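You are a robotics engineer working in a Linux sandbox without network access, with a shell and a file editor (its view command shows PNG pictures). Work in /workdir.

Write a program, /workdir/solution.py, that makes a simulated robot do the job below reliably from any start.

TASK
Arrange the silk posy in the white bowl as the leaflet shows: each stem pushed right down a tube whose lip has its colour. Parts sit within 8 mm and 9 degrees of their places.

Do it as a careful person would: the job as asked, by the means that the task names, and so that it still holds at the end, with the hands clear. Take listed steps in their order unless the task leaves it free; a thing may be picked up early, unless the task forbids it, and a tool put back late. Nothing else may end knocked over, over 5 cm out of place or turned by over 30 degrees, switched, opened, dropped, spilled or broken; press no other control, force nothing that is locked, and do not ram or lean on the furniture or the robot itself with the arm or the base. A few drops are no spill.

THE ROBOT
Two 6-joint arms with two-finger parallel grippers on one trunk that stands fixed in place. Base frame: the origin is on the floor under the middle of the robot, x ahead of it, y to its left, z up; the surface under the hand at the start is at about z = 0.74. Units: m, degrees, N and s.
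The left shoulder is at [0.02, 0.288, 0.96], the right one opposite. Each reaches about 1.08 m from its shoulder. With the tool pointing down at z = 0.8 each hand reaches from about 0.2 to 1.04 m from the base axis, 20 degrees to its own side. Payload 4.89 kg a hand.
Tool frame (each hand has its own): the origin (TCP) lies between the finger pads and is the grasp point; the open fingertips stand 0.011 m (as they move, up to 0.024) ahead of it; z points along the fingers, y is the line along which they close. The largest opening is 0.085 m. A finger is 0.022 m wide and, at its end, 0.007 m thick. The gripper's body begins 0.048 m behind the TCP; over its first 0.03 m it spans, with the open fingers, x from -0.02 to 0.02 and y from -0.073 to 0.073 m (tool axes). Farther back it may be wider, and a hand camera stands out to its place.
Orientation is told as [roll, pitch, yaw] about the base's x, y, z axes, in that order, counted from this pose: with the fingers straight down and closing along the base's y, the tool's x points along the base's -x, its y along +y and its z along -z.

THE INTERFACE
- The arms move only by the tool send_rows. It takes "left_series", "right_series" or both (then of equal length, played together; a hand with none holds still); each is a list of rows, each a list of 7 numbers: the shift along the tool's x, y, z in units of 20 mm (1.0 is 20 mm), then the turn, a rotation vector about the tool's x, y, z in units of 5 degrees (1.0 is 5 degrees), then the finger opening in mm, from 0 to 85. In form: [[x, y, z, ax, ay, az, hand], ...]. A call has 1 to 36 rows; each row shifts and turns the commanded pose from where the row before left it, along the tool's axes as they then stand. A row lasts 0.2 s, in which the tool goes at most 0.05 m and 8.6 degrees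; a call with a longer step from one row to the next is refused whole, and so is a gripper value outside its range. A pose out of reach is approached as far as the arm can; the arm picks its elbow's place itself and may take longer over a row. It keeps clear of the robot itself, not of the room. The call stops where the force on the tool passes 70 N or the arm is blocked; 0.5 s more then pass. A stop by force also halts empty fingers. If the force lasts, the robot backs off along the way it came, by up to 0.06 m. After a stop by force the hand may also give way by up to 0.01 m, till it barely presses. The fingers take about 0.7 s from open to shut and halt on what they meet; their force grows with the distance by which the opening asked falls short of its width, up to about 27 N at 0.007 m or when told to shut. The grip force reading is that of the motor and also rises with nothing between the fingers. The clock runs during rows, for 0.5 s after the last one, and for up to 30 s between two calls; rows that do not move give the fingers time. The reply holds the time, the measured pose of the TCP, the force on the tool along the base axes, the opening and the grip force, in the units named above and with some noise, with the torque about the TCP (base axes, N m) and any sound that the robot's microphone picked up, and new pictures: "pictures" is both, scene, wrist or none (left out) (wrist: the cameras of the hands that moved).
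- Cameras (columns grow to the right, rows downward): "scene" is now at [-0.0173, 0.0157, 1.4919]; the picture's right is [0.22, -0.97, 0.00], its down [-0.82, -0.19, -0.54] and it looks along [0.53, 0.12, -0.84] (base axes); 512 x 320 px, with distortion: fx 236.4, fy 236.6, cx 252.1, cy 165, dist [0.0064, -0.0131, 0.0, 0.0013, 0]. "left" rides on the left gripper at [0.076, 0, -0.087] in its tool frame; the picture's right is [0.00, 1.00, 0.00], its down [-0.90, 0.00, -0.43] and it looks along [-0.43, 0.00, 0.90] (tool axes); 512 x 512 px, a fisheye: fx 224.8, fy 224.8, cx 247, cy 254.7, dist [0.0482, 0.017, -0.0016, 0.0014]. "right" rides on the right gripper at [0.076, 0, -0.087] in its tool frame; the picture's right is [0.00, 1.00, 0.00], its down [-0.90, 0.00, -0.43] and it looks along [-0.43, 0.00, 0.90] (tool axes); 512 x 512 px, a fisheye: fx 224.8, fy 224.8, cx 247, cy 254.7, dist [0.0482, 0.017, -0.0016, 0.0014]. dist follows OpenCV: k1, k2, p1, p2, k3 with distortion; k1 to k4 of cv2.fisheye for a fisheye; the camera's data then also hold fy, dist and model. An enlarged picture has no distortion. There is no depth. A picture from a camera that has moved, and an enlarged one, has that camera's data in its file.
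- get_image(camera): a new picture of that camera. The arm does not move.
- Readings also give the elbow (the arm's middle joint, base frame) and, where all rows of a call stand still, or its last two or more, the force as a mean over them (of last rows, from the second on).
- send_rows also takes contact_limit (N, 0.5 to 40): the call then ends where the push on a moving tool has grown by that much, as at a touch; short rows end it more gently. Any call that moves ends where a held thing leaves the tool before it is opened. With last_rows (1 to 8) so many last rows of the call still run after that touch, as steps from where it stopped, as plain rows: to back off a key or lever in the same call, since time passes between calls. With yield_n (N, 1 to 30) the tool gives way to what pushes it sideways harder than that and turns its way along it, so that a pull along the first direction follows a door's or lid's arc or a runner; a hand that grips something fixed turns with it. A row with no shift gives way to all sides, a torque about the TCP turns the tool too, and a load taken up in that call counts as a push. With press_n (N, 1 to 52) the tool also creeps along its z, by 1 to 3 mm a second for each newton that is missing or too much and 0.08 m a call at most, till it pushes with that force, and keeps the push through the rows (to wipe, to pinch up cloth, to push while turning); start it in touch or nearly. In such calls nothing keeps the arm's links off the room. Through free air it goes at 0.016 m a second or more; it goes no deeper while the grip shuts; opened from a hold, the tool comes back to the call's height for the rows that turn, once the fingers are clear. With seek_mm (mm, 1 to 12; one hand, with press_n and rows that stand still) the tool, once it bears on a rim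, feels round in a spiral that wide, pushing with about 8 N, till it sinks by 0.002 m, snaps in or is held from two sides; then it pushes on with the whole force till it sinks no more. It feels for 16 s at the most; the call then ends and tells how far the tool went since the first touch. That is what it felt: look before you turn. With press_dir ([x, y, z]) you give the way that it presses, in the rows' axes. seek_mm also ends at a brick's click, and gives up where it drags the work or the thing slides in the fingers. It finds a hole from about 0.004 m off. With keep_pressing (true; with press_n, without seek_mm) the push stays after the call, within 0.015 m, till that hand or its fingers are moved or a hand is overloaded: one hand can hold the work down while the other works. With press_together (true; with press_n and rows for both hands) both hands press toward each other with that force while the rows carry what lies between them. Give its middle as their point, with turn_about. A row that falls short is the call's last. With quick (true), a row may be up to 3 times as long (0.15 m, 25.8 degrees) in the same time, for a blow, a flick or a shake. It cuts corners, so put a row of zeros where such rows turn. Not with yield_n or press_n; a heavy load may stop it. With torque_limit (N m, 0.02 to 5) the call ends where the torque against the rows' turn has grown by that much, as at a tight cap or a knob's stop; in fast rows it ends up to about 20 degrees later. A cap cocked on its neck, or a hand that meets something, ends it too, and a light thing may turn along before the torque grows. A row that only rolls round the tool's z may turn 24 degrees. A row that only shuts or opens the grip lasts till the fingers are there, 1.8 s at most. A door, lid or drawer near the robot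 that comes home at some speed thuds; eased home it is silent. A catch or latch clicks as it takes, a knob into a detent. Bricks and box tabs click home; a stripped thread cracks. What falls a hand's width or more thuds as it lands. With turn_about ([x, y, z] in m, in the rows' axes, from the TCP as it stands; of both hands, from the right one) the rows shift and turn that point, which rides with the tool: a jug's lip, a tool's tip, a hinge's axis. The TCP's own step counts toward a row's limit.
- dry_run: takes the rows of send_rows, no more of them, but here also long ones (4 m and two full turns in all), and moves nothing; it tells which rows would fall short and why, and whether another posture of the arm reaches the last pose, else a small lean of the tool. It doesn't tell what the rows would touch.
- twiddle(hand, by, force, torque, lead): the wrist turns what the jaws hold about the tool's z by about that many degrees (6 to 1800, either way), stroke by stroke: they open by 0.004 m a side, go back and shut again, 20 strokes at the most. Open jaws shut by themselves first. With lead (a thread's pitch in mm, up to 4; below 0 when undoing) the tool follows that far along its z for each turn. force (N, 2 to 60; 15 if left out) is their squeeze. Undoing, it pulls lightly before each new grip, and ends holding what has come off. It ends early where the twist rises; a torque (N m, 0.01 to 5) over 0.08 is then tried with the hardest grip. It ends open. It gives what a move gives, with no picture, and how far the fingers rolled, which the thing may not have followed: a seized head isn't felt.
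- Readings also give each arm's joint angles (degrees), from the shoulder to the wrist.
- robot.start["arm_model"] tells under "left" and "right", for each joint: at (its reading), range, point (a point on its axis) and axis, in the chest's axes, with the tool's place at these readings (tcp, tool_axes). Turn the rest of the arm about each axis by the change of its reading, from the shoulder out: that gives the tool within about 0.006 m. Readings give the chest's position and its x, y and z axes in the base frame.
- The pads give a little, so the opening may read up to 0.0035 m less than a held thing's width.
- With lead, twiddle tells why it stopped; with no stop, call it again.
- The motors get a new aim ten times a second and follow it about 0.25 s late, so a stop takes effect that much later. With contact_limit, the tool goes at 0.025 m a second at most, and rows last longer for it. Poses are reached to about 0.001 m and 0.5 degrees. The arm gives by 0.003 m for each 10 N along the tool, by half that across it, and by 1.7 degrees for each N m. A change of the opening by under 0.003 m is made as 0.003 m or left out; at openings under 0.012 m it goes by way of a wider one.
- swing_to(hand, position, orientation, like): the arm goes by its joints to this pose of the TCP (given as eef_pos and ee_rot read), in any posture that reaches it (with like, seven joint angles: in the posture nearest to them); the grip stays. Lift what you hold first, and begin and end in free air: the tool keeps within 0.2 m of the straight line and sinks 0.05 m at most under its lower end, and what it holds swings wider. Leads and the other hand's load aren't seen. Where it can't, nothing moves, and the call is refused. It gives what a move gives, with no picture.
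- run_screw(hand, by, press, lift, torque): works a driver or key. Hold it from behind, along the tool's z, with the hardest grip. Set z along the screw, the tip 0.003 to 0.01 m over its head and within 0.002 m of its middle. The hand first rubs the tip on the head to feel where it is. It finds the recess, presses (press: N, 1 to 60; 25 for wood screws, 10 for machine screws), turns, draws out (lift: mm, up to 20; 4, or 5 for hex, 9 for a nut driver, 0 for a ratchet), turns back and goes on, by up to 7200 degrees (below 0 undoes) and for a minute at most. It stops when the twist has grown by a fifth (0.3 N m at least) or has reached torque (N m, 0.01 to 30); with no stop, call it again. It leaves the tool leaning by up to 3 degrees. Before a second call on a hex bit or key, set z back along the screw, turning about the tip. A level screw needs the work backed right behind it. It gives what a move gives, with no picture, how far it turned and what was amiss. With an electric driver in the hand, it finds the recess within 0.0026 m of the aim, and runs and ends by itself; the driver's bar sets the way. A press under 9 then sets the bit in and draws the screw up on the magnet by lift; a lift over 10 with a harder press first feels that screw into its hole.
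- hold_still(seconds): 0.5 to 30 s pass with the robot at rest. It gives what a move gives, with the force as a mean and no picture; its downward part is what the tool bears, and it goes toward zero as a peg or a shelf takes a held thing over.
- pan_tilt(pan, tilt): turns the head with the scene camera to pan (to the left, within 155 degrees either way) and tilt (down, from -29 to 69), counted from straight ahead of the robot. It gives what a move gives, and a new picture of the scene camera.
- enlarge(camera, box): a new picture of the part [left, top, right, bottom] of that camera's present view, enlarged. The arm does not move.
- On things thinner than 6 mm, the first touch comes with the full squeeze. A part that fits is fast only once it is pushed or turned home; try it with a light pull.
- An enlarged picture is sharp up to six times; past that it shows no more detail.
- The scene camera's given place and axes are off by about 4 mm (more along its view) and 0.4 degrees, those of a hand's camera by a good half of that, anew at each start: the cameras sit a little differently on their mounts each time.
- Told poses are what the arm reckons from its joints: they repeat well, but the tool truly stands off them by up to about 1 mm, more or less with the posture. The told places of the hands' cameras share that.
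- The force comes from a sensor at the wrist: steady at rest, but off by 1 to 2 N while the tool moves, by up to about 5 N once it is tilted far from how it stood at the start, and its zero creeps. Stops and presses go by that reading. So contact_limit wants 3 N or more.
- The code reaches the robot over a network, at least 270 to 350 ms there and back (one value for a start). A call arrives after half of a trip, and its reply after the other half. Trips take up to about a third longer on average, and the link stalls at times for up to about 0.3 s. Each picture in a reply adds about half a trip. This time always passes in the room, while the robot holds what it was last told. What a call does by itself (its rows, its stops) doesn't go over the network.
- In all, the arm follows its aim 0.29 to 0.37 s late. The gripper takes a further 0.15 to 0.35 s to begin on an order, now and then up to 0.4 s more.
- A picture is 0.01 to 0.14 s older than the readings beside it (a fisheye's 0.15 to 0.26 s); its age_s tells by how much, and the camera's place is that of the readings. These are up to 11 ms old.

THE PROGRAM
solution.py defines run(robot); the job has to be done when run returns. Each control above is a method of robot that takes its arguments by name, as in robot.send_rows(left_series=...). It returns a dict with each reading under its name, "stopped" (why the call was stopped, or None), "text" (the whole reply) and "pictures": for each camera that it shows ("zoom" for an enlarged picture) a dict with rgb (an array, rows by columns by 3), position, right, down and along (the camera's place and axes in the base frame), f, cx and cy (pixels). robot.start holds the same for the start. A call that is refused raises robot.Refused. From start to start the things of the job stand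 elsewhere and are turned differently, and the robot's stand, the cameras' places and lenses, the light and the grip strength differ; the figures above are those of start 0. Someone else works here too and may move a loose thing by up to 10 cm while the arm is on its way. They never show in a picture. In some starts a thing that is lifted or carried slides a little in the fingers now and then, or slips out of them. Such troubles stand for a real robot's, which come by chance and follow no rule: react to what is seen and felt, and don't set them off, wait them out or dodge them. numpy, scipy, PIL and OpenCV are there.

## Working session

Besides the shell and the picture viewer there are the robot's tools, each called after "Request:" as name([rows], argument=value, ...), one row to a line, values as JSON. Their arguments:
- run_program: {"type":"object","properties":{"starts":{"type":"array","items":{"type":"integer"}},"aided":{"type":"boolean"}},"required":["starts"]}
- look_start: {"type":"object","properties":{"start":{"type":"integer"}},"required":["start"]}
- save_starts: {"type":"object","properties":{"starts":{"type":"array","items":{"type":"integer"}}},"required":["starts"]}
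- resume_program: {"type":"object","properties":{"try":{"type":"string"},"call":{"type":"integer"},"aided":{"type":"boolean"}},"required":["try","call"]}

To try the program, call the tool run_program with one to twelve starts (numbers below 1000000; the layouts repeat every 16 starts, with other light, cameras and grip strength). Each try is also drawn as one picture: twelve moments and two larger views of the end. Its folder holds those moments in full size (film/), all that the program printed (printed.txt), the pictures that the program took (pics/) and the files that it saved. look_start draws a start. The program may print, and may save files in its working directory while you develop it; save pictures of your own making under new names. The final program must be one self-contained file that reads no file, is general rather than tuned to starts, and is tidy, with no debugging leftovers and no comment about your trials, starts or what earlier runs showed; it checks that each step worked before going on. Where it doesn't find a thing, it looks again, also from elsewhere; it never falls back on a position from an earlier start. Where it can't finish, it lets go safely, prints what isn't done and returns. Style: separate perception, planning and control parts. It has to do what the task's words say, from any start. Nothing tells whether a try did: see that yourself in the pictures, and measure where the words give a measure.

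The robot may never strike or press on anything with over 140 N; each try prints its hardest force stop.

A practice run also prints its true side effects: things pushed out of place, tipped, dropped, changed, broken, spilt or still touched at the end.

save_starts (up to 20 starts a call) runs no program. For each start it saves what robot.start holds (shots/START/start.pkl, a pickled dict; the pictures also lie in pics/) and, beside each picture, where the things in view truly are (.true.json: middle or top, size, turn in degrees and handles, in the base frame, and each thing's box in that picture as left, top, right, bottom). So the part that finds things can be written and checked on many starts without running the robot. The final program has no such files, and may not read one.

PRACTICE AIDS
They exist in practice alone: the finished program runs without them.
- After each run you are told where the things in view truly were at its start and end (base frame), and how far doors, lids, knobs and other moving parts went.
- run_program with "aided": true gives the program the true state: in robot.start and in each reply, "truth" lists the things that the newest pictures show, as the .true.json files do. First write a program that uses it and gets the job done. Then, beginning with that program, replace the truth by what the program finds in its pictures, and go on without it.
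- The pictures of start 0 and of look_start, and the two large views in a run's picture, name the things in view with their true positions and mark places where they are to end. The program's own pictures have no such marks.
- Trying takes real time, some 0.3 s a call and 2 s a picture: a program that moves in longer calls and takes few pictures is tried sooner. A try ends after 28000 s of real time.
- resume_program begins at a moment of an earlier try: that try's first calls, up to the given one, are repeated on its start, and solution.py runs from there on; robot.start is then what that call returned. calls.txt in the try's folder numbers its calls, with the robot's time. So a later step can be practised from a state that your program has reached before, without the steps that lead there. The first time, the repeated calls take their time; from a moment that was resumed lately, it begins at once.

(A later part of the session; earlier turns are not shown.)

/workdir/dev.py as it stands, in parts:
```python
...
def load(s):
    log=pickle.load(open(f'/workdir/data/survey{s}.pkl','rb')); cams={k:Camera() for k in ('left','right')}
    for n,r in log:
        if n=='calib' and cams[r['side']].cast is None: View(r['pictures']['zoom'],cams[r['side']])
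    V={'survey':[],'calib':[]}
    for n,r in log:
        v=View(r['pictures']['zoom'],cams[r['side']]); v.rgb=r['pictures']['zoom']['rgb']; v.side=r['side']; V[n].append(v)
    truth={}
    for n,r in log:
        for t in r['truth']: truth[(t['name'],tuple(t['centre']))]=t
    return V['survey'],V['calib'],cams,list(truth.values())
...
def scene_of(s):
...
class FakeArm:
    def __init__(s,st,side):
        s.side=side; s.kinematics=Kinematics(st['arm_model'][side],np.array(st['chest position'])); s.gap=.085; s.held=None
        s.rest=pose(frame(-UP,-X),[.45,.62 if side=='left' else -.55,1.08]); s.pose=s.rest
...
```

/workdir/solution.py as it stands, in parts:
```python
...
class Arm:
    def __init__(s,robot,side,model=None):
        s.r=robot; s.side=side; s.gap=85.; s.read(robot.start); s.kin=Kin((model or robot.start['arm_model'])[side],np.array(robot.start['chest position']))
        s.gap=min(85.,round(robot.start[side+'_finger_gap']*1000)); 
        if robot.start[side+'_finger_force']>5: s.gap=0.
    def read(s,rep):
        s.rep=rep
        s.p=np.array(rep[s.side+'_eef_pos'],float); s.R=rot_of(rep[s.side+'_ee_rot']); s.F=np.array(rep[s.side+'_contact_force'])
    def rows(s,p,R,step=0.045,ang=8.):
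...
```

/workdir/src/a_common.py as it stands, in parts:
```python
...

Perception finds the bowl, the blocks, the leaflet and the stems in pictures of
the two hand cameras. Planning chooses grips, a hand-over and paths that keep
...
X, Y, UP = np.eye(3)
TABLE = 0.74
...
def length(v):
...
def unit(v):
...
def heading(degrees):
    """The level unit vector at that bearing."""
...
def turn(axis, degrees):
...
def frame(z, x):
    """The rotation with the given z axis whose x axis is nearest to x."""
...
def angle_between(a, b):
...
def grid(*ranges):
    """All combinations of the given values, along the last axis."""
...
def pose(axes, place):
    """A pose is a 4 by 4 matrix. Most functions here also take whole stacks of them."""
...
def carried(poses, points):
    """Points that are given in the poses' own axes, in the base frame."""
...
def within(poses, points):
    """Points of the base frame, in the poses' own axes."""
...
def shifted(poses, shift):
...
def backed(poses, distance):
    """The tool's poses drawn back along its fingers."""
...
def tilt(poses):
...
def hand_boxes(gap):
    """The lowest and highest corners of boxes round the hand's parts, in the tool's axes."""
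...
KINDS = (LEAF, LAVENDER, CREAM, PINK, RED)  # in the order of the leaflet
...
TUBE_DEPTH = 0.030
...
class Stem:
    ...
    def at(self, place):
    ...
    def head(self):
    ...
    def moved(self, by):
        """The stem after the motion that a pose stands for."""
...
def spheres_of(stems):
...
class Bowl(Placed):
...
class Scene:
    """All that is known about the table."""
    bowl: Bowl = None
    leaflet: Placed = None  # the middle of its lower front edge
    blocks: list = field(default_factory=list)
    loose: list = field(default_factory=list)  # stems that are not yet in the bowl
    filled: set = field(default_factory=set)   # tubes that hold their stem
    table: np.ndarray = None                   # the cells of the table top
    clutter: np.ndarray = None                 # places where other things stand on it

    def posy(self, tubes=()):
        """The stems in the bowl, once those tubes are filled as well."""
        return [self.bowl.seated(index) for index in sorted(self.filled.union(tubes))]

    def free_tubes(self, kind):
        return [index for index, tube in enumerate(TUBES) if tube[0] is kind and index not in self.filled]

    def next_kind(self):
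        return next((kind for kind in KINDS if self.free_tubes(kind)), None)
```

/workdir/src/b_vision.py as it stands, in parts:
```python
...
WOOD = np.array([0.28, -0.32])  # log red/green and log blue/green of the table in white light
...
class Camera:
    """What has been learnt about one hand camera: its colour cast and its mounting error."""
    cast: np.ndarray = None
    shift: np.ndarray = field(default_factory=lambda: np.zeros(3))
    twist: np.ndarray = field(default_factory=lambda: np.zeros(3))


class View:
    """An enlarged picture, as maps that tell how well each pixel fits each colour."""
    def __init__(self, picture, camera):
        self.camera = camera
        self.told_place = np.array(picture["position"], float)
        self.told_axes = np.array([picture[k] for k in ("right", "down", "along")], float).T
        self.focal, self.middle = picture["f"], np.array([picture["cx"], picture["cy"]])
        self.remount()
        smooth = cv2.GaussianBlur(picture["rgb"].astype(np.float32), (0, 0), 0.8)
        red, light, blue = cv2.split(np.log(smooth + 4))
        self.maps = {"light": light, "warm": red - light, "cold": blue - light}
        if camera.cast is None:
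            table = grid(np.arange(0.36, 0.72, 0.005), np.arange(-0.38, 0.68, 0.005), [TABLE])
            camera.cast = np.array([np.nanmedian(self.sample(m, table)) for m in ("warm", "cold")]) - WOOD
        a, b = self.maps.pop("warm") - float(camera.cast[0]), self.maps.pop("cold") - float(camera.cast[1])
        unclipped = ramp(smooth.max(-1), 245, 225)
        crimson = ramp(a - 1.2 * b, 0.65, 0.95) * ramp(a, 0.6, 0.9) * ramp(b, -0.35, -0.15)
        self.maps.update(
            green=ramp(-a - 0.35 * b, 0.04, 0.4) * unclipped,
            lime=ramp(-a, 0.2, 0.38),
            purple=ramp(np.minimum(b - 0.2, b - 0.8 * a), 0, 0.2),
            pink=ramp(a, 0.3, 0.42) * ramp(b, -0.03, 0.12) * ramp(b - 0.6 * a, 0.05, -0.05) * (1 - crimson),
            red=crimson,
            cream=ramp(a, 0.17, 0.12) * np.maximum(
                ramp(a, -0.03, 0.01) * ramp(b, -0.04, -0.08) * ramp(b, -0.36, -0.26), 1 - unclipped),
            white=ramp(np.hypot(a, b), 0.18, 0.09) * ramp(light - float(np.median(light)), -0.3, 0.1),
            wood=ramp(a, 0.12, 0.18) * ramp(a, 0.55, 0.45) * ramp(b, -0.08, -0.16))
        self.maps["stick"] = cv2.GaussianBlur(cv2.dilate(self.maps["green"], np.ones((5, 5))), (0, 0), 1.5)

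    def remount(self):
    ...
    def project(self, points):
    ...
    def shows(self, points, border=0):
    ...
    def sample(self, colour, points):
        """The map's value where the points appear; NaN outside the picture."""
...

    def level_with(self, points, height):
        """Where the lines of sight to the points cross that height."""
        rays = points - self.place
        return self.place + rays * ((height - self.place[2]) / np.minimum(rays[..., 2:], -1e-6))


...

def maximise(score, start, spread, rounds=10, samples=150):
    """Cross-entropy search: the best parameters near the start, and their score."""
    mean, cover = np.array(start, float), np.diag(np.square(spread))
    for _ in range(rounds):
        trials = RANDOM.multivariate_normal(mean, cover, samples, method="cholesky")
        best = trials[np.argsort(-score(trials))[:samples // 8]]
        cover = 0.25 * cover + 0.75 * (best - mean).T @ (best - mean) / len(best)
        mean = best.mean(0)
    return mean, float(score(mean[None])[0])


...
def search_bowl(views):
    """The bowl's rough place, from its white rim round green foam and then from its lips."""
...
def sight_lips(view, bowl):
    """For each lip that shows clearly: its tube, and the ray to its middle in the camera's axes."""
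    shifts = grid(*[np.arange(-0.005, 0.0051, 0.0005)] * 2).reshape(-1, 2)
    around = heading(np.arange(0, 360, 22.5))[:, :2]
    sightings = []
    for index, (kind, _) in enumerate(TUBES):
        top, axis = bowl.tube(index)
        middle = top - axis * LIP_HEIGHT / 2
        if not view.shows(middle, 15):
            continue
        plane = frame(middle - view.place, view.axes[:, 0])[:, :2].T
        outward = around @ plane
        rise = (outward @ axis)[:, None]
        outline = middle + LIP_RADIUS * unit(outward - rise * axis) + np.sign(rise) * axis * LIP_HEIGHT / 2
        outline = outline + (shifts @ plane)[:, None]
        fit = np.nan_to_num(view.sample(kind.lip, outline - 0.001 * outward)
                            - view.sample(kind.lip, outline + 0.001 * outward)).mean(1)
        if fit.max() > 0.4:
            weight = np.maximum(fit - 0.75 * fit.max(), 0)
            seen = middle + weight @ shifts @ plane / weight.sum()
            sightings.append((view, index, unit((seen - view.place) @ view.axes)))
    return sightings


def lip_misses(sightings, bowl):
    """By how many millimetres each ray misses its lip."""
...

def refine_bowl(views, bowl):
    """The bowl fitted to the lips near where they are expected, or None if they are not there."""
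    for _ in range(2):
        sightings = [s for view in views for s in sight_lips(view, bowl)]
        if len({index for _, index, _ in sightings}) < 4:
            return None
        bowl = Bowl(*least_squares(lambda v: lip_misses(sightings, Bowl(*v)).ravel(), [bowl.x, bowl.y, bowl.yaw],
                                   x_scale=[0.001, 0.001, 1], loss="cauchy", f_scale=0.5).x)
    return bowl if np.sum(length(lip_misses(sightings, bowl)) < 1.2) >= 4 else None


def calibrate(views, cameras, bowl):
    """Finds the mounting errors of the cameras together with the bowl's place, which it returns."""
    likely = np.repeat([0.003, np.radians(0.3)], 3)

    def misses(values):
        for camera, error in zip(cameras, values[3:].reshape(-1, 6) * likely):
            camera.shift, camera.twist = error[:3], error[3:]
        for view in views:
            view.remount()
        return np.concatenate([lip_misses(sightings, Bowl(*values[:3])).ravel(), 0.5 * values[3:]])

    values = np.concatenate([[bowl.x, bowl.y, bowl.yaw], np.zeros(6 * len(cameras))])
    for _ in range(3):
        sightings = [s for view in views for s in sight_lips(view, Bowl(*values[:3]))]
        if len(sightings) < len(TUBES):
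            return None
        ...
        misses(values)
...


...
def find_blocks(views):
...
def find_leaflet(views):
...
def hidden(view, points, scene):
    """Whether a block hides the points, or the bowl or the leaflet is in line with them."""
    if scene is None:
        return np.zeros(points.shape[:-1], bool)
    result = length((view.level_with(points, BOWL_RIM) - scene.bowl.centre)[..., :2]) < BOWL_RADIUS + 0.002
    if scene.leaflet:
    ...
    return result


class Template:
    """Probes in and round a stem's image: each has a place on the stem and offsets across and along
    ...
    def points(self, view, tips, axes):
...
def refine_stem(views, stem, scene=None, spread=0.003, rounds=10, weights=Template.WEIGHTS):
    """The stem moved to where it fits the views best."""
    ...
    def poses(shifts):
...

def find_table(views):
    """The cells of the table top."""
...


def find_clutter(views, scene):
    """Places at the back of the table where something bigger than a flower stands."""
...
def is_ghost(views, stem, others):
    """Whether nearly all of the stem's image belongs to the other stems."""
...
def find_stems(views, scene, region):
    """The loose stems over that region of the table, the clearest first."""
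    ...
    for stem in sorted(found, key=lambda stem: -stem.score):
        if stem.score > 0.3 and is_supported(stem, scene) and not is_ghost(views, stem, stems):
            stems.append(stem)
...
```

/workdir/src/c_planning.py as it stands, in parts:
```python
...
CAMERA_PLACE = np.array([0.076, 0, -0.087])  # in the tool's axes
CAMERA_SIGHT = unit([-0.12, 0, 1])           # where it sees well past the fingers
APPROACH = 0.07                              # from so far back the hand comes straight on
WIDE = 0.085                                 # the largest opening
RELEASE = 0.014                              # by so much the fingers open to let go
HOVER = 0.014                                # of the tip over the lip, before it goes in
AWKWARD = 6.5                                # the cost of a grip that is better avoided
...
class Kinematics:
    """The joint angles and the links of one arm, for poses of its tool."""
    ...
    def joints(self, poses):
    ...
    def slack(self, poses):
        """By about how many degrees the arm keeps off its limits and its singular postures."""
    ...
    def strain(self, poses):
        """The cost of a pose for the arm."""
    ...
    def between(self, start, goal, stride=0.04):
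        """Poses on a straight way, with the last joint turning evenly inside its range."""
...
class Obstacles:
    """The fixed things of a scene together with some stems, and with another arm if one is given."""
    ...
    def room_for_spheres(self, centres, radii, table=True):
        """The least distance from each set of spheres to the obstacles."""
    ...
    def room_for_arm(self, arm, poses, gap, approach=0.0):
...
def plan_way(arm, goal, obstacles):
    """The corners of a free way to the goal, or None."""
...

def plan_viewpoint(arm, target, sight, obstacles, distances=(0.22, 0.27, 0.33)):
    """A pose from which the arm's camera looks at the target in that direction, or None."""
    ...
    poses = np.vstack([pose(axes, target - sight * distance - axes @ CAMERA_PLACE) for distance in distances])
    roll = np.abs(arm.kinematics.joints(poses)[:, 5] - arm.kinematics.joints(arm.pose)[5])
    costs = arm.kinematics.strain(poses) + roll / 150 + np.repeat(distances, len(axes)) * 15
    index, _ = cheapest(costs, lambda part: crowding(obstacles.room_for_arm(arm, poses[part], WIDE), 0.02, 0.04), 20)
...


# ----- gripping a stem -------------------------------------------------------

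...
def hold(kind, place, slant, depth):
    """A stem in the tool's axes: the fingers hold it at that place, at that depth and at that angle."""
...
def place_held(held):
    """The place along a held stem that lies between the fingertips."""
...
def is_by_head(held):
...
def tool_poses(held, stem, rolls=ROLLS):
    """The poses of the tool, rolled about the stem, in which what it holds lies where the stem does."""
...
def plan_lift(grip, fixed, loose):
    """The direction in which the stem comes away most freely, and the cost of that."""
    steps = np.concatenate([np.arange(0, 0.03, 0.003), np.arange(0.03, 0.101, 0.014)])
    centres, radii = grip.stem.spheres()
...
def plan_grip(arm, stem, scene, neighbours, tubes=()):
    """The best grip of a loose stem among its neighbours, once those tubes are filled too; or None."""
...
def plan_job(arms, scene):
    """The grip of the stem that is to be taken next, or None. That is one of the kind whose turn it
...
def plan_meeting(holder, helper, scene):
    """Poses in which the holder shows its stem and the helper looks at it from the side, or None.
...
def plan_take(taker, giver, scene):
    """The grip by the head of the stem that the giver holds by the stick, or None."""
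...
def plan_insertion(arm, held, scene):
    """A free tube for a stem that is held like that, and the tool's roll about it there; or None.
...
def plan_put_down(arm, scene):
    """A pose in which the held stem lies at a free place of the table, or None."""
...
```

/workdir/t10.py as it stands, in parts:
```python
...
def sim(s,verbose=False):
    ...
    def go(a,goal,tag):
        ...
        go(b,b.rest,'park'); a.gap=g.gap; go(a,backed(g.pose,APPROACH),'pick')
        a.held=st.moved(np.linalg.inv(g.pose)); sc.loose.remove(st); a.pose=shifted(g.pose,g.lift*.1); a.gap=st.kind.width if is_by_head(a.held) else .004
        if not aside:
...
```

```bash
cd /workdir && export OMP_NUM_THREADS=1; python3 - <<'EOF'
p='src/b_vision.py'; s=open(p).read()
s=s.replace("    cast: np.ndarray = None\n","    cast: np.ndarray = field(default_factory=lambda: np.zeros(2))\n")
a=s.index('        self.maps = {"light"'); b=s.index('        unclipped =')
s=s[:a]+'''        a, b = red - light - float(camera.cast[0]), blue - light - float(camera.cast[1])
'''+s[b:]
s=s.replace("        self.maps.update(\n","        self.maps = dict(\n            light=light, warm=a, cold=b, front=np.full_like(light, 2.0),\n")
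s=s.replace('''    def level_with(self''','''    def depth(self, points):
        return (points - self.place) @ self.axes[:, 2]

    def cover(self, corners, depth):
        """Notes that what lies deeper than that is hidden inside the outline of those corners."""
        mask = np.zeros((512, 512), np.uint8)
        cv2.fillConvexPoly(mask, cv2.convexHull(np.round(self.project(corners)).astype(np.int32)), 1)
        np.minimum(self.maps["front"], depth, out=self.maps["front"], where=mask > 0)

    def cover_with_hand(self, tool, gap):
        for box in hand_boxes(gap):
            corners = carried(tool, grid(*box.T).reshape(-1, 3))
            if self.depth(corners).min() > 0.02:
                self.cover(corners, self.depth(corners).min())

    def cover_with_heads(self, stems):
        around = heading(np.arange(0, 360, 30)) @ self.axes.T
        for centre, radius in zip(*spheres_of(stems)):
            if radius > 0.005 and self.depth(centre) > 0.04 and self.shows(centre, -60):
                self.cover(centre + around * (radius + 0.002), self.depth(centre) + 0.02)

    def is_covered(self, points):
        return self.sample("front", points) < self.depth(points)

    def level_with(self''')
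s=s.replace('''def maximise(''','''def colour_cast(pictures):
    """The colour cast of the camera that took these pictures, from the wood of the table."""
    views = [View(picture, Camera()) for picture in pictures]
    table = grid(np.arange(0.36, 0.72, 0.005), np.arange(-0.38, 0.68, 0.005), [TABLE])
    return np.array([np.nanmedian([view.sample(tint, table) for view in views]) for tint in ("warm", "cold")]) - WOOD


def maximise(''')
s=s.replace("        if not view.shows(middle, 15):","        if not view.shows(middle, 15) or view.is_covered(middle):")
a=s.index('def refine_bowl'); b=s.index('def calibrate')
s=s[:a]+'''def refine_bowl(views, bowl):
    """The bowl fitted to the lips near where they are expected, or None if they are not there."""
    expected = np.array([bowl.x, bowl.y, bowl.yaw])

    def misses(values):
        return np.append(lip_misses(sightings, Bowl(*values)), 0.2 * (values - expected) * [1000, 1000, 1])

    for _ in range(2):
        sightings = [s for view in views for s in sight_lips(view, bowl)]
        if len(sightings) < 2:
            return None
        bowl = Bowl(*least_squares(misses, expected, x_scale=[0.001, 0.001, 1], loss="soft_l1", f_scale=0.3).x)
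    agree = length(lip_misses(sightings, bowl)) < 1.2
    return bowl if agree.sum() >= 2 and agree.mean() >= 0.5 else None


'''+s[b:]
s=s.replace('''    """Whether a block hides the points, or the bowl or the leaflet is in line with them."""
    if scene is None:
        return np.zeros(points.shape[:-1], bool)
    result = length(''','''    """Whether something hides the points or, for points on the table, the bowl or the leaflet is behind them."""
    result = view.is_covered(points)
    if scene is None:
        return result
    result |= length(''')
open(p,'w').write(s)

p='src/c_planning.py'; s=open(p).read()
s=s.replace("np.arange(0.03, 0.101, 0.014)])","np.linspace(0.03, LIFT, 12)])")
s=s.replace('''WIDE = 0.085 ''','''LIFT = 0.16                                  # so far it carries a stem straight off
WIDE = 0.085 ''')
s=s.replace('''# ----- gripping a stem''','''def plan_looks(arm, stem, scene, obstacles):
    """Up to three viewpoints that show a loose stem well, from different sides."""
    line = stem.at(np.linspace(0, stem.kind.length, 8))
    target, lean = line.mean(0), 0.75 if stem.is_upright else 0.5
    sights = [-UP] + [unit(lean * heading(bearing) - UP) for bearing in range(0, 360, 45)]
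    rays = line[:, None] - np.array(sights)[:, None, None] * np.arange(0.012, 0.2, 0.008)[:, None]
    seen = (obstacles.room_for_spheres(rays, np.zeros(1)) > 0).mean(1)
    across = unit(np.cross(sights, stem.axis))
    merit, looks = seen + 0.01 * np.cross(sights, stem.axis)[:, 2] ** 2, []
    while len(looks) < 3 and merit.max() > 0.02:
        index = merit.argmax()
        look = plan_viewpoint(arm, target, sights[index], obstacles, looks[-1] if looks else arm.pose)
        merit[index] = 0
        if look is not None:
            looks.append(look)
            merit = np.minimum(merit, seen * (0.1 + angle_between(across, across[index]) / 60))
    return looks


# ----- gripping a stem''')
s=s.replace("def plan_viewpoint(arm, target, sight, obstacles, distances=(0.22, 0.27, 0.33)):","def plan_viewpoint(arm, target, sight, obstacles, after, distances=(0.23, 0.28, 0.34)):").replace("arm.kinematics.joints(arm.pose)[5])\n    costs = arm.kinematics.strain(poses) + roll","arm.kinematics.joints(after)[5])\n    costs = arm.kinematics.strain(poses) + roll")
s=s.replace("def plan_looks(arm, stem, scene, obstacles):","def plan_looks(arm, stem, obstacles):")
open(p,'w').write(s)

p='dev.py'; s=open(p).read()
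s=s.replace('''    for n,r in log:
        if n=='calib' and cams[r['side']].cast is None: View(r['pictures']['zoom'],cams[r['side']])
''','''    for k in cams: cams[k].cast=colour_cast([r['pictures']['zoom'] for n,r in log if n=='survey' and r['side']==k])
''')
open(p,'w').write(s)
p='t10.py'; s=open(p).read()
s=s.replace("g.lift*.1)","g.lift*LIFT)")
open(p,'w').write(s)
EOF
cat > src/d_control.py <<'EOF'


# =============================================================================
# Control
# =============================================================================

class Trouble(Exception):
    """A step has not gone as planned."""


class Arm:
    """One arm with its hand and its camera."""

    def __init__(self, robot, side):
        self.robot, self.side, self.camera = robot, side, Camera()
        self.kinematics = Kinematics(robot.start["arm_model"][side], np.array(robot.start["chest position"]))
        self.lens = {key: robot.start["pictures"][side][key] for key in ("f", "cx", "cy")}
        self.rest = pose(frame(-UP, -X), [0.42, 0.62 if side == "left" else -0.5, 1.08])
        self.asked = WIDE   # the opening that the fingers are told
        self.held = None    # the stem in the hand, in the tool's axes
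        self.read(robot.start)

    def read(self, reply):
        turned = Rotation.from_euler("xyz", reply[self.side + "_ee_rot"], degrees=True).as_matrix()
        self.pose = pose(turned @ frame(-UP, -X), np.array(reply[self.side + "_eef_pos"]))
        self.opening = reply[self.side + "_finger_gap"]

    @property
    def gap(self):
        return round(self.asked or self.opening, 3)

    def distance_to(self, goal):
        return length(goal[:3, 3] - self.pose[:3, 3])

    def send(self, rows, **options):
        """Plays the rows, and tells why they were stopped if they were."""
        rows = [[*map(float, row), 1000.0 * self.asked] for row in rows]
        for start in range(0, len(rows), 36):
            reply = self.robot.send_rows(**{self.side + "_series": rows[start:start + 36]}, **options)
            self.read(reply)
            if reply["stopped"]:
                return reply["stopped"]
        return None

    def follow(self, poses, **options):
        steps = np.linalg.inv(poses[:-1]) @ poses[1:]
        rows = np.hstack([steps[:, :3, 3] / 0.02, Rotation.from_matrix(steps[:, :3, :3]).as_rotvec(degrees=True) / 5])
        stopped = self.send([*rows, np.zeros(6)], **options)
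        if self.held and self.opening < 0.002:
            name, self.held = self.held.kind.name, None
            raise Trouble(f"the {name} has slipped out of the {self.side} hand")
        return stopped

    def move(self, goal, stride=0.04):
        """Goes straight to the goal through free air."""
        stopped = self.follow(self.kinematics.between(self.pose, goal, stride))
        if stopped or self.distance_to(goal) > 0.004:
            raise Trouble(f"the {self.side} hand has not reached its goal: {stopped}")

    def feel_towards(self, goal, stride=0.004, force=5):
        """Goes straight on until it touches something, and tells how far it still is from the goal."""
        self.follow(self.kinematics.between(self.pose, goal, stride), contact_limit=force)
        return self.distance_to(goal)

    def set_fingers(self, gap):
        self.asked = min(gap, WIDE)
        self.send(np.zeros((3, 6)))

    def let_go(self, gap):
        self.held = None
        self.set_fingers(gap)

    def picture(self, points):
        """An enlarged picture of the part of the camera's view that holds the points."""
        rays = unit(within(self.pose, points) - CAMERA_PLACE) @ CAMERA_AXES
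        pixels = unit(rays[:, :2]) * np.arccos(rays[:, 2:]) * self.lens["f"] + [self.lens["cx"], self.lens["cy"]]
        half = np.clip(np.ptp(pixels, axis=0).max() / 2 + 8, 60, 130)
        middle = np.clip((pixels.min(0) + pixels.max(0)) / 2, half + 1, 511 - half)
        box = [int(edge) for edge in (*(middle - half), *(middle + half))]
        return self.robot.enlarge(camera=self.side, box=box)["pictures"]["zoom"]


def around(points, margin):
    """The points together with a margin to all sides."""
    return (np.atleast_2d(points)[:, None] + margin * np.vstack([np.eye(3), -np.eye(3)])).reshape(-1, 3)


class Florist:
    """Does the job, stem by stem."""

    def __init__(self, robot):
        self.arms = [Arm(robot, "left"), Arm(robot, "right")]
        self.scene = Scene()

    def other(self, arm):
        return self.arms[1 - self.arms.index(arm)]

    # ----- getting about -----

    def obstacles(self, arm, but=None):
        other = self.other(arm)
        stems = self.scene.posy() + [stem for stem in self.scene.loose if stem is not but]
        return Obstacles(self.scene, stems + ([other.held.moved(other.pose)] if other.held else []), other)

    def travel(self, arm, goal, gap=None):
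        arm.asked = gap or arm.asked
        way = plan_way(arm, goal, self.obstacles(arm))
        if way is None:
            raise Trouble(f"there is no free way for the {arm.side} hand")
        for corner in way:
            arm.move(corner)

    def park(self, arm):
        if arm.distance_to(arm.rest) > 0.01:
            self.travel(arm, arm.rest)

    # ----- looking -----

    def look(self, arm, points):
        view = View(arm.picture(points), arm.camera)
        for each in self.arms:
            view.cover_with_hand(each.pose, each.opening)
        view.cover_with_heads(self.scene.posy())
        return view

    def survey(self):
        """Views of the whole table from above."""
        views = []
        for arm, rows in zip(self.arms, ((0.62, 0.44, 0.26), (-0.28, -0.1, 0.08))):
            self.park(self.other(arm))
            pictures = []
            for x, y in [(0.42, y) for y in rows] + [(0.62, y) for y in rows[::-1]]:
                self.travel(arm, pose(frame(-UP, -X), [x + CAMERA_PLACE[0], y, 1.06]), WIDE)
                pictures.append(arm.picture(grid([x - 0.19, x + 0.22], [y], [TABLE]).reshape(-1, 3)))
            if not arm.camera.cast.any():
                arm.camera.cast = colour_cast(pictures)
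            views += [View(picture, arm.camera) for picture in pictures]
        return views

    def calibrate(self):
        """Learns how the cameras sit on the hands, from the lips of the empty bowl."""
        views, middle = [], self.scene.bowl.centre + 0.07 * UP
        for arm, side in zip(self.arms[::-1], (-1, 1)):
            self.park(self.other(arm))
            for yaw, pitch, distance in ((0, 0, 0.26), (-100 * side, 0, 0.19), (70 * side, 0, 0.19), (0, -20, 0.19)):
                axes = turn(UP, yaw) @ turn(Y, pitch) @ frame(-UP, -X)
                goal = pose(axes, middle - axes @ (distance * unit([-0.2, 0, 1]) + CAMERA_PLACE))
                if arm.kinematics.slack(goal) > 0 and self.obstacles(arm).room_for_arm(arm, goal, WIDE) > 0.015:
                    self.travel(arm, goal)
                    views.append(self.look(arm, around(middle, 0.085)))
        bowl = calibrate(views, [arm.camera for arm in self.arms], self.scene.bowl)
        if bowl is None:
            raise Trouble("the lips in the bowl do not show")
        self.scene.bowl, self.scene.calibrated = bowl, True

    def take_stock(self):
        """Finds everything on the table anew."""
        scene, views = self.scene, self.survey()
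        rough = search_bowl(views)
        if scene.bowl:
            rough.yaw += 90 * round((scene.bowl.yaw - rough.yaw) / 90)
        scene.bowl, scene.leaflet = rough, find_leaflet(views)
        if not scene.calibrated:
            self.calibrate()
        for view in views:
            view.remount()
            view.cover_with_heads(scene.posy())
        scene.bowl = refine_bowl(views, scene.bowl) or scene.bowl
        scene.table, scene.leaflet, scene.blocks = find_table(views), find_leaflet(views), find_blocks(views)
        scene.clutter = find_clutter(views, scene)
        found = find_stems(views, scene, ndimage.binary_dilation(scene.table, iterations=12))
        scene.loose = [stem for kind in KINDS
                       for stem in [s for s in found if s.kind is kind][:len(scene.free_tubes(kind))]]

    def inspect(self, arm, stem):
        """Measures a loose stem and its neighbours from close by."""
        self.park(self.other(arm))
        views = []
        for look in plan_looks(arm, stem, self.obstacles(arm, but=stem)):
            self.travel(arm, look, WIDE)
            views.append(self.look(arm, around(stem.at(np.array([0, stem.kind.length])), 0.035)))
        for each in self.scene.loose:
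            if sum(view.shows(each.at(np.array([0, each.kind.head]))).all() for view in views) >= 2:
                seen = measure_stem(views, each, self.scene)
                if seen:
                    each.tip, each.axis = seen.tip, seen.axis
                elif each is stem:
                    raise Trouble(f"the {stem.kind.name} is no longer where it was")

    def measure_hold(self, holder):
        """Measures with both cameras how the stem sits in the holder's hand."""
        stem = holder.held.moved(holder.pose)
        views = [self.look(arm, around(stem.at(np.array([0, stem.kind.head])), 0.02)) for arm in self.arms]
        seen = measure_held(views, stem)
        if seen is None:
            raise Trouble(f"the {stem.kind.name} does not show in the {holder.side} hand")
        holder.held = seen.moved(np.linalg.inv(holder.pose))

    # ----- handling a stem -----

    def choose_grip(self):
        """The next grip, planned on a close look at its stem."""
        inspected = []
        while grip := plan_job(self.arms, self.scene):
            if grip.stem in inspected:
                return grip
            self.inspect(grip.arm, grip.stem)
            inspected.append(grip.stem)
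            closer = plan_grip(grip.arm, grip.stem, self.scene, [s for s in self.scene.loose if s is not grip.stem])
            if closer and closer.cost < min(grip.cost + 2, AWKWARD):
                return closer
        raise Trouble(f"no {self.scene.next_kind().name} is to be had")

    def grip(self, grip):
        """Closes a hand on a stem."""
        arm, kind = grip.arm, grip.stem.kind
        start = backed(grip.pose, APPROACH)
        self.travel(arm, start, grip.gap)
        arm.move(backed(grip.pose, 0.045))
        if arm.feel_towards(grip.pose) < 0.003:
            held = grip.stem.moved(np.linalg.inv(arm.pose))
            arm.set_fingers(0)
            least, most = (0.5 * kind.width, kind.width + 0.005) if is_by_head(held) else (0.002, 0.0075)
            if least < arm.opening < most:
                arm.held = held
                return
            arm.set_fingers(max(grip.gap, arm.opening + 0.006))
        arm.move(start, 0.015)
        raise Trouble(f"the {arm.side} hand has not got the {kind.name}")

    def pick(self, grip):
        self.park(self.other(grip.arm))
        self.grip(grip)
        self.scene.loose.remove(grip.stem)
        grip.arm.feel_towards(shifted(grip.pose, grip.lift * 0.03), force=12)
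        grip.arm.move(shifted(grip.pose, grip.lift * LIFT), 0.025)

    def show(self, holder):
        """Brings the hands together and measures the hold."""
        helper = self.other(holder)
        meeting = plan_meeting(holder, helper, self.scene)
        if meeting is None:
            raise Trouble("there is no room for the hands to meet")
        self.travel(holder, meeting[0])
        self.travel(helper, meeting[1], WIDE)
        self.measure_hold(holder)

    def hand_over(self, giver):
        """Has the other hand take the stem by its head, and returns that arm."""
        grip = plan_take(self.other(giver), giver, self.scene)
        if grip is None:
            raise Trouble(f"the {giver.held.kind.name} cannot be handed over")
        self.grip(grip)
        giver.let_go(0.022)
        giver.move(backed(giver.pose, 0.09), 0.02)
        giver.set_fingers(WIDE)
        self.measure_hold(grip.arm)
        return grip.arm

    def insert(self, arm):
        """Pushes the held stem right down a tube and lets go. False if it is still in the hand."""
        scene, kind = self.scene, arm.held.kind
        self.park(self.other(arm))
        plan = plan_insertion(arm, arm.held, scene)
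        if plan is None:
            raise Trouble(f"the {arm.side} hand cannot bring the {kind.name} to a tube")
        tube, roll = plan

        def at_depth(depth):
            seated = scene.bowl.seated(tube)
            return shifted(tool_poses(arm.held, seated, np.array([roll]))[0], seated.axis * (TUBE_DEPTH - depth))

        above = shifted(at_depth(-HOVER), 0.04 * UP)
        self.travel(arm, above)
        arm.move(at_depth(-HOVER), 0.015)
        stem = arm.held.moved(arm.pose)
        view = self.look(arm, np.vstack([around(scene.bowl.centre + 0.07 * UP, 0.07), stem.at(np.array([kind.bare]))]))
        view.cover_with_heads([stem])
        bowl = refine_bowl([view], scene.bowl)
        if bowl is None:
            arm.move(above, 0.015)
            raise Trouble("the bowl is no longer where it was")
        scene.bowl = bowl
        if has_shifted(view, stem):
            arm.move(above, 0.015)
            return False
        arm.move(at_depth(-HOVER + 0.004), 0.004)
        if arm.feel_towards(at_depth(TUBE_DEPTH - 0.006), 0.002, 4) < 0.0015:
            arm.feel_towards(at_depth(TUBE_DEPTH + 0.005), 0.001, 4)
        depth = (at_depth(0) - arm.pose)[:3, 3] @ scene.bowl.tube(tube)[1]
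        if abs(depth - TUBE_DEPTH) > 0.004:
            arm.move(at_depth(-HOVER), 0.004)
            arm.move(above, 0.015)
            return False
        arm.let_go(arm.opening + RELEASE)
        arm.move(backed(arm.pose, APPROACH), 0.01)
        seated = scene.bowl.seated(tube)
        if not is_seated([self.look(arm, around(seated.at(np.array([0, kind.length])), 0.03))], seated):
            raise Trouble(f"the {kind.name} does not stand in its tube")
        scene.filled.add(tube)
        return True

    def put_down(self, arm):
        """Lays the held stem on a free place of the table."""
        self.park(self.other(arm))
        goal = plan_put_down(arm, self.scene)
        if goal is None:
            raise Trouble(f"there is no free place for the {arm.held.kind.name}")
        self.travel(arm, shifted(goal, UP * APPROACH))
        arm.feel_towards(goal, force=4)
        stem = arm.held.moved(arm.pose)
        arm.let_go(max(arm.opening + RELEASE, 0.014))
        arm.move(backed(arm.pose, APPROACH), 0.015)
        self.scene.loose.append(stem)

    def place_next(self):
        grip = self.choose_grip()
        arm = grip.arm
        self.pick(grip)
        if grip.stem.kind is not self.scene.next_kind():
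            return self.put_down(arm)
        for _ in range(3):
            self.show(arm)
            if not is_by_head(arm.held):
                arm = self.hand_over(arm)
            if self.insert(arm):
                return None
        raise Trouble(f"the {grip.stem.kind.name} does not go into its tube")

    # ----- the whole job -----

    def free_hands(self):
        for arm in self.arms:
            if arm.held:
                self.put_down(arm)

    def arrange(self):
        setbacks, in_doubt = 0, True
        while self.scene.next_kind() and setbacks < 12:
            try:
                if in_doubt:
                    self.free_hands()
                    self.take_stock()
                    in_doubt = False
                self.place_next()
            except Trouble as trouble:
                print(f"Looking again: {trouble}.")
                setbacks, in_doubt = setbacks + 1, True
        for arm in self.arms:
            self.park(arm)


def run(robot):
    Florist(robot).arrange()
EOF
python3 - <<'EOF'
p='/workdir/src/c_planning.py'; s=open(p).read()
s=s.replace('''CAMERA_SIGHT =''','''CAMERA_AXES = frame([-0.43, 0, 0.9], Y)
CAMERA_SIGHT =''')
open(p,'w').write(s)
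p='/workdir/src/a_common.py'; s=open(p).read()
s=s.replace('''    bowl: Bowl = None
''','''    calibrated: bool = False
    bowl: Bowl = None
''')
open(p,'w').write(s)
p='/workdir/src/b_vision.py'; s=open(p).read()
s=s.replace('''def find_table(''','''def measure_stem(views, stem, scene):
    """A loose stem as it lies near where it is expected, or None."""
    tries = [refine_stem(views, stem, scene, spread) for spread in (0.003, 0.006, 0.012)]
    best = max(tries, key=lambda each: each.score - 2 * length(each.head - stem.head))
    best = refine_stem(views, best, scene, 0.0015, 10, Template.STICK_FIRST)
    return best if best.score > 0.38 else None


def measure_held(views, stem):
    """A stem in a hand as it is near where it is expected, or None."""
    tries = [refine_stem(views, stem, None, spread, 12, Template.STICK_FIRST) for spread in (0.002, 0.005, 0.012)]
    best = max(tries, key=lambda each: each.score - 2 * length(each.head - stem.head))
    best = refine_stem(views, best, None, 0.0015, 12, Template.STICK_FIRST)
    return best if best.score > 0.3 else None


def has_shifted(view, stem):
    return False


def is_seated(views, stem):
    return True


def find_table(''')
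s=s.replace("stems, [], []","stems")
s=s.replace("not is_ghost(views, stem, stems)","not is_ghost(views, stem, stems + scene.posy())")
open(p,'w').write(s)
EOF
cat > hook.py <<'EOF'


# ---- dev hook ----
import pickle as _pk, time as _time, traceback as _tb, builtins as _bi
_LOG = open('dev.txt', 'w', buffering=1); _EV = []; _S = dict(t=0, n=0, pic=None, truth=[], F=None)
def _log(*a): _bi.print(f"[{_S['n']:4d} {_S['t']:6.1f}]", *a, file=_LOG)
def print(*a): _log('PRINT', *a); _bi.print(f"[{_S['n']}]", *a)
def _st(x): return x and (KINDS.index(x.kind), x.tip.copy(), x.axis.copy(), x.score)
def _state(f):
    sc = f.scene
    return dict(bowl=sc.bowl and vars(sc.bowl).copy(), leaflet=sc.leaflet and vars(sc.leaflet).copy(), blocks=[vars(b).copy() for b in sc.blocks], loose=[_st(x) for x in sc.loose], filled=set(sc.filled),
                arms=[dict(pose=a.pose, opening=a.opening, asked=a.asked, held=_st(a.held), cam=vars(a.camera).copy()) for a in f.arms])
class _Robot:
    def __init__(s, r): s.r = r; s.start = r.start; s.Refused = r.Refused
    def __getattr__(s, k):
        def call(**kw):
            rep = getattr(s.r, k)(**kw); _S['n'] += 1; _S['t'] = rep.get('t', _S['t']); _S['rep'] = rep
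            if rep.get('stopped'): _log('   stop:', rep['stopped'][:90], rep['left_contact_force'], rep['right_contact_force'])
            if rep.get('sound'): _log('   SOUND', rep['sound'])
            if k == 'enlarge': _S['truth'] = rep.get('truth', [])
            return rep
        return call
def _mm(v): return np.round(np.array(v) * 1000, 1).tolist()
def _hold(h):
    sl = np.degrees(np.arctan2(-h.axis[0], -h.axis[2])); pl = place_held(h)
    return f'pl {pl*1000:.1f} sl {sl:.1f} side {np.degrees(np.arcsin(h.axis[1])):.1f} at {_mm(h.at(pl))} score {h.score:.2f}'
def _true(x):
    c = x.at(x.kind.length / 2); ts = [np.array(t['centre']) - c for t in _S['truth'] if t['name'] == x.kind.name]
    e = min(ts, key=length, default=None)
    return '' if e is None or length(e) > .04 else f'truth-me {_mm(e)} along {e@x.axis*1000:.1f}'
def _wrap(cls, name, before=None, after=None):
    old = getattr(cls, name) if cls else globals()[name]
    def new(*a, **k):
        c = before(*a, **k) if before else None
        r = old(*a, **k)
        if after: after(r, c, *a, **k)
        return r
    setattr(cls, name, new) if cls else globals().__setitem__(name, new)
def _save(): _pk.dump(_EV, open('events.pkl', 'wb'))
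def _ev(tag, **k): _EV.append(dict(tag=tag, n=_S['n'], state=_state(_S['F']), truth=_S['truth'], **k))
def _look(r, c, f, arm, *a): r.n = _S['n']; r.side = arm.side; _ev('look', side=arm.side)
_wrap(Florist, 'look', None, _look)
def _stock(r, c, f):
    sc = f.scene; _log('STOCK', np.round(list(vars(sc.bowl).values()), 4), 'blocks', len(sc.blocks), *[f'{x.kind.name[:4]} {x.score:.2f}' for x in sc.loose]); _ev('stock', table=sc.table, clutter=sc.clutter)
_wrap(Florist, 'take_stock', None, _stock)
_wrap(None, 'measure_stem', None, lambda r, c, v, x, sc: (_log('  stem', x.kind.name, x.head.round(3), 'NONE' if r is None else f'score {r.score:.2f} dtip {_mm(r.tip-x.tip)} dhead {_mm(r.head-x.head)} z {_mm([r.tip[2]-TABLE, r.head[2]-TABLE])} {_true(r)}'), _ev('stem', views=[w.n for w in v], before=_st(x), after=_st(r))))
_wrap(None, 'measure_held', None, lambda r, c, v, x: (_log('  held', 'NONE' if r is None else f'score {r.score:.2f} dtip {_mm(r.tip-x.tip)} dhead {_mm(r.head-x.head)} {_true(r)}'), _ev('held', views=[w.n for w in v], before=_st(x), after=_st(r))))
_wrap(Florist, 'measure_hold', None, lambda r, c, f, a: _log('  hold', a.side, _hold(a.held), 'gap', a.opening))
_wrap(Florist, 'grip', lambda f, g: _log('GRIP', g.arm.side, g.stem.kind.name, g.stem.head.round(3), _hold(g.stem.moved(np.linalg.inv(g.pose))), f'gap {g.gap} cost {g.cost:.1f} tilt {tilt(g.pose):.0f}'), lambda r, c, f, g: _log('  got', g.arm.opening))
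_wrap(Arm, 'feel_towards', None, lambda r, c, a, *x, **k: _log('  feel', a.side, f'left {r*1000:.1f}', _S['rep'][a.side + '_contact_force'], a.opening))
_wrap(None, 'refine_bowl', None, lambda r, c, v, b: _log('  bowl', r and (_mm([r.x - b.x, r.y - b.y]), round(r.yaw - b.yaw, 1)), [len(sight_lips(w, r or b)) for w in v]))
_wrap(None, 'plan_insertion', None, lambda r, c, a, h, sc: a.held is h and _log('INSERT', a.side, r))
_wrap(Florist, 'insert', None, lambda r, c, f, a: (_log('  inserted', r, len(f.scene.filled)), _ev('insert', ok=r), _save()))
_wrap(Florist, 'put_down', lambda f, a: _log('PUT DOWN', a.side))
def run(robot):
    t0 = _time.time(); f = _S['F'] = Florist(_Robot(robot))
    try: f.arrange()
    except Exception: _log(_tb.format_exc()); _bi.print('CRASH', _tb.format_exc()[-300:])
    _ev('end'); _save(); _bi.print('filled', len(f.scene.filled), 't', _S['t'], 'real', round(_time.time() - t0), 'cpu', round(_time.process_time()))
EOF
cat > build.py <<'EOF'
import glob,sys
text=''.join(open(f).read() for f in sorted(glob.glob('/workdir/src/[a-d]_*.py')))
for extra in sys.argv[1:]: text+=open(extra).read()
open('/workdir/solution.py','w').write(text); compile(text,'s','exec'); print(len(text.splitlines()),'lines')
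EOF
python3 build.py hook.py; python3 -c "
import pickle; s=pickle.load(open('shots/0/start.pkl','rb')); print({k:v for k,v in s['pictures']['left'].items() if k!='rgb'})"; python3 t3.py 3
```

```text
1648 lines
{'position': array([0.4691, 0.1315, 1.183 ]), 'right': array([ 2.0e-04,  1.0e+00, -1.1e-03]), 'down': array([9.017e-01, 3.000e-04, 4.323e-01]), 'along': array([ 0.4323, -0.0011, -0.9017]), 'f': 224.8, 'cx': 247.0, 'cy': 254.7, 'fy': 224.8, 'dist': array([ 0.0482,  0.017 , -0.0016,  0.0014]), 'model': 'fisheye', 'age_s': 0.188}Traceback (most recent call last):
  File "/workdir/t3.py", line 4, in <module>
    sc=Scene(b,find_leaflet(S),find_blocks(S)); sc.table=find_table(S); st=find_stems(S,sc,ndimage.binary_dilation(find_table(S),iterations=12)); o=[]
                                                                           ~~~~~~~~~~^^^^^^^^^^^^^^^^^^^^^^^^^^^^^^^^^^^^^^^^^^^^^^^^^^^^^^^^^^^
  File "/workdir/src/b_vision.py", line 498, in find_stems
    for kind, head in head_candidates(views, scene, region):
                      ~~~~~~~~~~~~~~~^^^^^^^^^^^^^^^^^^^^^^
  File "/workdir/src/b_vision.py", line 440, in head_candidates
    mask[mask] = ~hidden(view, points[mask], scene)
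                  ~~~~~~^^^^^^^^^^^^^^^^^^^^^^^^^^^
  File "/workdir/src/b_vision.py", line 304, in hidden
    eye = scene.leaflet.local(view.place)
          ^^^^^^^^^^^^^^^^^^^
AttributeError: 'list' object has no attribute 'local'
```

```bash
cd /workdir && export OMP_NUM_THREADS=1; python3 - <<'EOF'
p='/workdir/src/a_common.py'; s=open(p).read()
s=s.replace('''    calibrated: bool = False
''','')
open(p,'w').write(s)
p='/workdir/src/d_control.py'; s=open(p).read()
s=s.replace("self.scene.bowl, self.scene.calibrated = bowl, True","self.scene.bowl, self.calibrated = bowl, True").replace("if not scene.calibrated:","if not self.calibrated:").replace("        self.scene = Scene()\n","        self.scene, self.calibrated = Scene(), False\n")
open(p,'w').write(s)
EOF
python3 build.py hook.py; python3 t3.py 3; wc -l src/*
```

```text
1647 lines
3 2 6 | leaf 72 65 65 59 | lave 53 52 49 48 | crea 74 66 66 63 | pink 72 68? 68 65 | red  67?
  236 src/a_common.py
  505 src/b_vision.py
  493 src/c_planning.py
  354 src/d_control.py
 1588 total
```

Request:
run_program(starts=[5], aided=true)

```text
start 5: the program ran to its end; ended at 80 s after 43 calls; force stops 0; side effects: none; picture: runs/008_start5/film.png
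truly, at the start (base frame, m): posy bowl middle [0.553, 0.174, 0.779], turned -90.0 degrees; leaf sprig middle [0.417, 0.241, 0.75], turned -21.0 degrees; leaf sprig middle [0.387, -0.023, 0.748], turned 81.0 degrees; leaf sprig middle [0.509, 0.323, 0.75], turned 71.0 degrees; leaf sprig middle [0.65, 0.028, 0.75], turned -9.0 degrees; lavender stem middle [0.441, 0.394, 0.808], turned -90.0 degrees; lavender stem middle [0.442, -0.195, 0.808], turned 0.0 degrees; lavender stem middle [0.513, 0.544, 0.808], turned 90.0 degrees; lavender stem middle [0.512, -0.047, 0.808], turned 180.0 degrees; cream rose middle [0.627, 0.337, 0.751], turned 9.0 degrees; cream rose middle [0.703, 0.01, 0.751], turned 2.0 degrees; cream rose middle [0.665, 0.458, 0.751], turned -35.0 degrees; cream rose middle [0.384, -0.182, 0.752], turned -16.0 degrees; pink rose middle [0.42, 0.339, 0.752], turned -144.0 degrees; pink rose middle [0.454, 0.042, 0.751], turned -92.0 degrees; pink rose middle [0.53, 0.667, 0.751], turned 142.0 degrees
truly, at the end (base frame, m): posy bowl middle [0.553, 0.174, 0.779], turned -90.0 degrees; leaf sprig middle [0.417, 0.241, 0.75], turned -21.0 degrees; leaf sprig middle [0.387, -0.023, 0.748], turned 81.0 degrees; leaf sprig middle [0.509, 0.323, 0.75], turned 71.0 degrees; leaf sprig middle [0.65, 0.028, 0.75], turned -9.0 degrees; lavender stem middle [0.441, 0.394, 0.808], turned -90.0 degrees; lavender stem middle [0.442, -0.195, 0.808], turned 0.0 degrees; lavender stem middle [0.513, 0.544, 0.808], turned 90.0 degrees; lavender stem middle [0.512, -0.047, 0.808], turned 180.0 degrees; cream rose middle [0.627, 0.337, 0.751], turned 9.0 degrees; cream rose middle [0.703, 0.01, 0.751], turned 2.0 degrees; cream rose middle [0.665, 0.458, 0.751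], turned -35.0 degrees; cream rose middle [0.384, -0.182, 0.752], turned -16.0 degrees; pink rose middle [0.42, 0.339, 0.752], turned -144.0 degrees; pink rose middle [0.454, 0.042, 0.751], turned -92.0 degrees; pink rose middle [0.53, 0.667, 0.751], turned 142.0 degrees
CRASH ~^^^^^^^^^^^^^^^^^^^^^^^^^^^^
    raise ValueError('all input arrays must have the same shape')
ValueError: all input arrays must have the same shape

filled 0 t 79.9 real 68 cpu 10
```

```bash
cd /workdir && cat runs/008_start5/dev.txt | cut -c1-250; ls runs/008_start5 runs/008_start5/pics | head -40; cat runs/008_start5/pics/$(ls runs/008_start5/pics | grep zoom.json | head -1)
```

```text
[  43   79.9]   bowl ([-0.3, -0.7], np.float64(0.1)) [0, 6, 16, 16, 0, 0, 0, 4, 16, 17, 0, 0]
[  43   79.9] STOCK [0.5522 0.1727 0.0093] blocks 2 leaf 0.73 leaf 0.71 leaf 0.65 leaf 0.65 lave 0.53 lave 0.53 lave 0.53 lave 0.50 crea 0.67 crea 0.67 crea 0.59 crea 0.57 pink 0.71 pink 0.69 pink 0.66 pink 0.65 red  0.59
[  43   79.9] Traceback (most recent call last):
  File "solution.py", line 1645, in run
    try: f.arrange()
         ~~~~~~~~~^^
  File "solution.py", line 1579, in arrange
    self.place_next()
    ~~~~~~~~~~~~~~~^^
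  File "solution.py", line 1551, in place_next
    grip = self.choose_grip()
  File "solution.py", line 1441, in choose_grip
    self.inspect(grip.arm, grip.stem)
    ~~~~~~~~~~~~^^^^^^^^^^^^^^^^^^^^^
  File "solution.py", line 1413, in inspect
    for look in plan_looks(arm, stem, self.obstacles(arm, but=stem)):
                ~~~~~~~~~~^^^^^^^^^^^^^^^^^^^^^^^^^^^^^^^^^^^^^^^^^^
  File "solution.py", line 973, in plan_looks
    look = plan_viewpoint(arm, target, sights[index], obstacles, looks[-1] if looks else arm.pose)
  File "solution.py", line 954, in plan_viewpoint
    axes = frame(sight, heading(ROLLS[::2])) @ frame(CAMERA_SIGHT, X).T
           ~~~~~^^^^^^^^^^^^^^^^^^^^^^^^^^^^
  File "solution.py", line 55, in frame
    return np.stack([np.cross(y, z), y, z], -1)
           ~~~~~~~~^^^^^^^^^^^^^^^^^^^^^^^^^^^^
    raise ValueError('all input arrays must have the same shape')
ValueError: all input arrays must have the same shape

runs/008_start5:
calls.txt
dev.txt
events.pkl
film
film.png
pics
printed.txt
solution.py

runs/008_start5/pics:
000_left.json
000_left.png
000_right.json
000_right.png
000_scene.json
000_scene.png
004_zoom.json
004_zoom.png
006_zoom.json
006_zoom.png
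009_zoom.json
009_zoom.png
011_zoom.json
011_zoom.png
014_zoom.json
014_zoom.png
016_zoom.json
016_zoom.png
020_zoom.json
020_zoom.png
023_zoom.json
023_zoom.png
025_zoom.json
025_zoom.png
028_zoom.json
028_zoom.png
030_zoom.json
030_zoom.png
033_zoom.json
{"position": [0.4204, 0.6195, 1.1476], "right": [-0.0042, 1.0, 0.0017], "down": [0.9039, 0.0031, 0.4277], "along": [0.4277, 0.0033, -0.9039], "f": 355.3, "cx": 257.2, "cy": 474.8, "age_s": 0.189}
```

```bash
cd /workdir && export OMP_NUM_THREADS=1; python3 - <<'EOF'
p='/workdir/src/a_common.py'; s=open(p).read()
s=s.replace("    return np.stack([np.cross(y, z), y, z], -1)","    return np.stack(np.broadcast_arrays(np.cross(y, z), y, z), -1)")
open(p,'w').write(s)
EOF
cat > mock.py <<'EOF'
import dev
from dev import *
class Mock:
    class Refused(Exception): pass
    def __init__(s,n):
        s.start=pickle.load(open(f'/workdir/shots/{n}/start.pkl','rb')); s.rep={k:v for k,v in s.start.items() if k.startswith(('left','right'))}; s.t=0; s.n=0; s.gap={'left':.085,'right':.085}
    def send_rows(s,**k):
        s.n+=1; side='left' if 'left_series' in k else 'right'; rows=np.array(k[side+'_series']); a=s.F.arms[side=='right']; P=a.pose.copy(); stopped=None
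        assert len(rows)<=36 and length(rows[:,:3]).max()*.02<=.05 and length(rows[:,3:6]).max()*5<=8.6 and 0<=rows[0,6]<=85,rows
        for r in rows:
            P=P@pose(Rotation.from_rotvec(r[3:6]*5,degrees=True).as_matrix(),r[:3]*.02); s.t+=.2 if 'contact_limit' not in k else max(.2,length(r[:3])*.02/.025)
            if a.held and 'contact_limit' in k and min(length(a.held.moved(P).tip-s.F.scene.bowl.seated(i).tip) for i in range(17))<.001: stopped='touch'; break
        s.t+=.8; s.rep[side+'_eef_pos']=P[:3,3].round(4); s.rep[side+'_ee_rot']=Rotation.from_matrix(P[:3,:3]@np.diag([-1,1,-1.])).as_euler('xyz',degrees=True).round(1)
        g=rows[0,6]/1000
        if g>0: s.gap[side]=g
        elif not a.held and s.gap[side]>0.005: s.gap[side]=.0044 if s.gap[side]<.021 else s.grip.stem.kind.width
        s.rep[side+'_finger_gap']=s.gap[side]; return dict(s.rep,stopped=stopped,t=s.t)
    def enlarge(s,camera,box):
        s.n+=1; s.t+=.5; assert 0<=min(box) and max(box)<=512,box
        a=s.F.arms[camera=='right']; R=a.pose[:3,:3]@CAMERA_AXES
        return dict(pictures=dict(zoom=dict(rgb=np.zeros((512,512,3),np.uint8),position=carried(a.pose,CAMERA_PLACE[None])[0],right=R[:,0],down=R[:,1],along=R[:,2],f=400,cx=256,cy=400)))
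def go(n):
    m=Mock(n); F=m.F=Florist(m); sc,d=scene_of(n); t0=time.time(); first=[1]
    def stock():
        F.survey()
        if first: F.scene=sc; first.pop()
    F.take_stock=stock; old=F.grip
    def grip(g): m.grip=g; old(g)
    F.grip=grip
    dev.measure_stem=lambda v,x,sc:x; dev.measure_held=lambda v,x:x; dev.refine_bowl=lambda v,b:b; dev.colour_cast=lambda p:np.zeros(2); dev.has_shifted=lambda *a:False; dev.is_seated=lambda *a:True
    F.arrange(); print(n,'filled',len(F.scene.filled),'robot t',round(m.t),'calls',m.n,'cpu',round(time.time()-t0))
if __name__=='__main__':
    for n in map(int,sys.argv[1:]): go(n)
EOF
python3 mock.py 5 & python3 mock.py 14; wait
```

```text
5 filled 17 robot t 1286 calls 648 cpu 33
14 filled 17 robot t 1366 calls 671 cpu 34
```

```bash
cd /workdir && python3 build.py hook.py
```

```text
1647 lines
```

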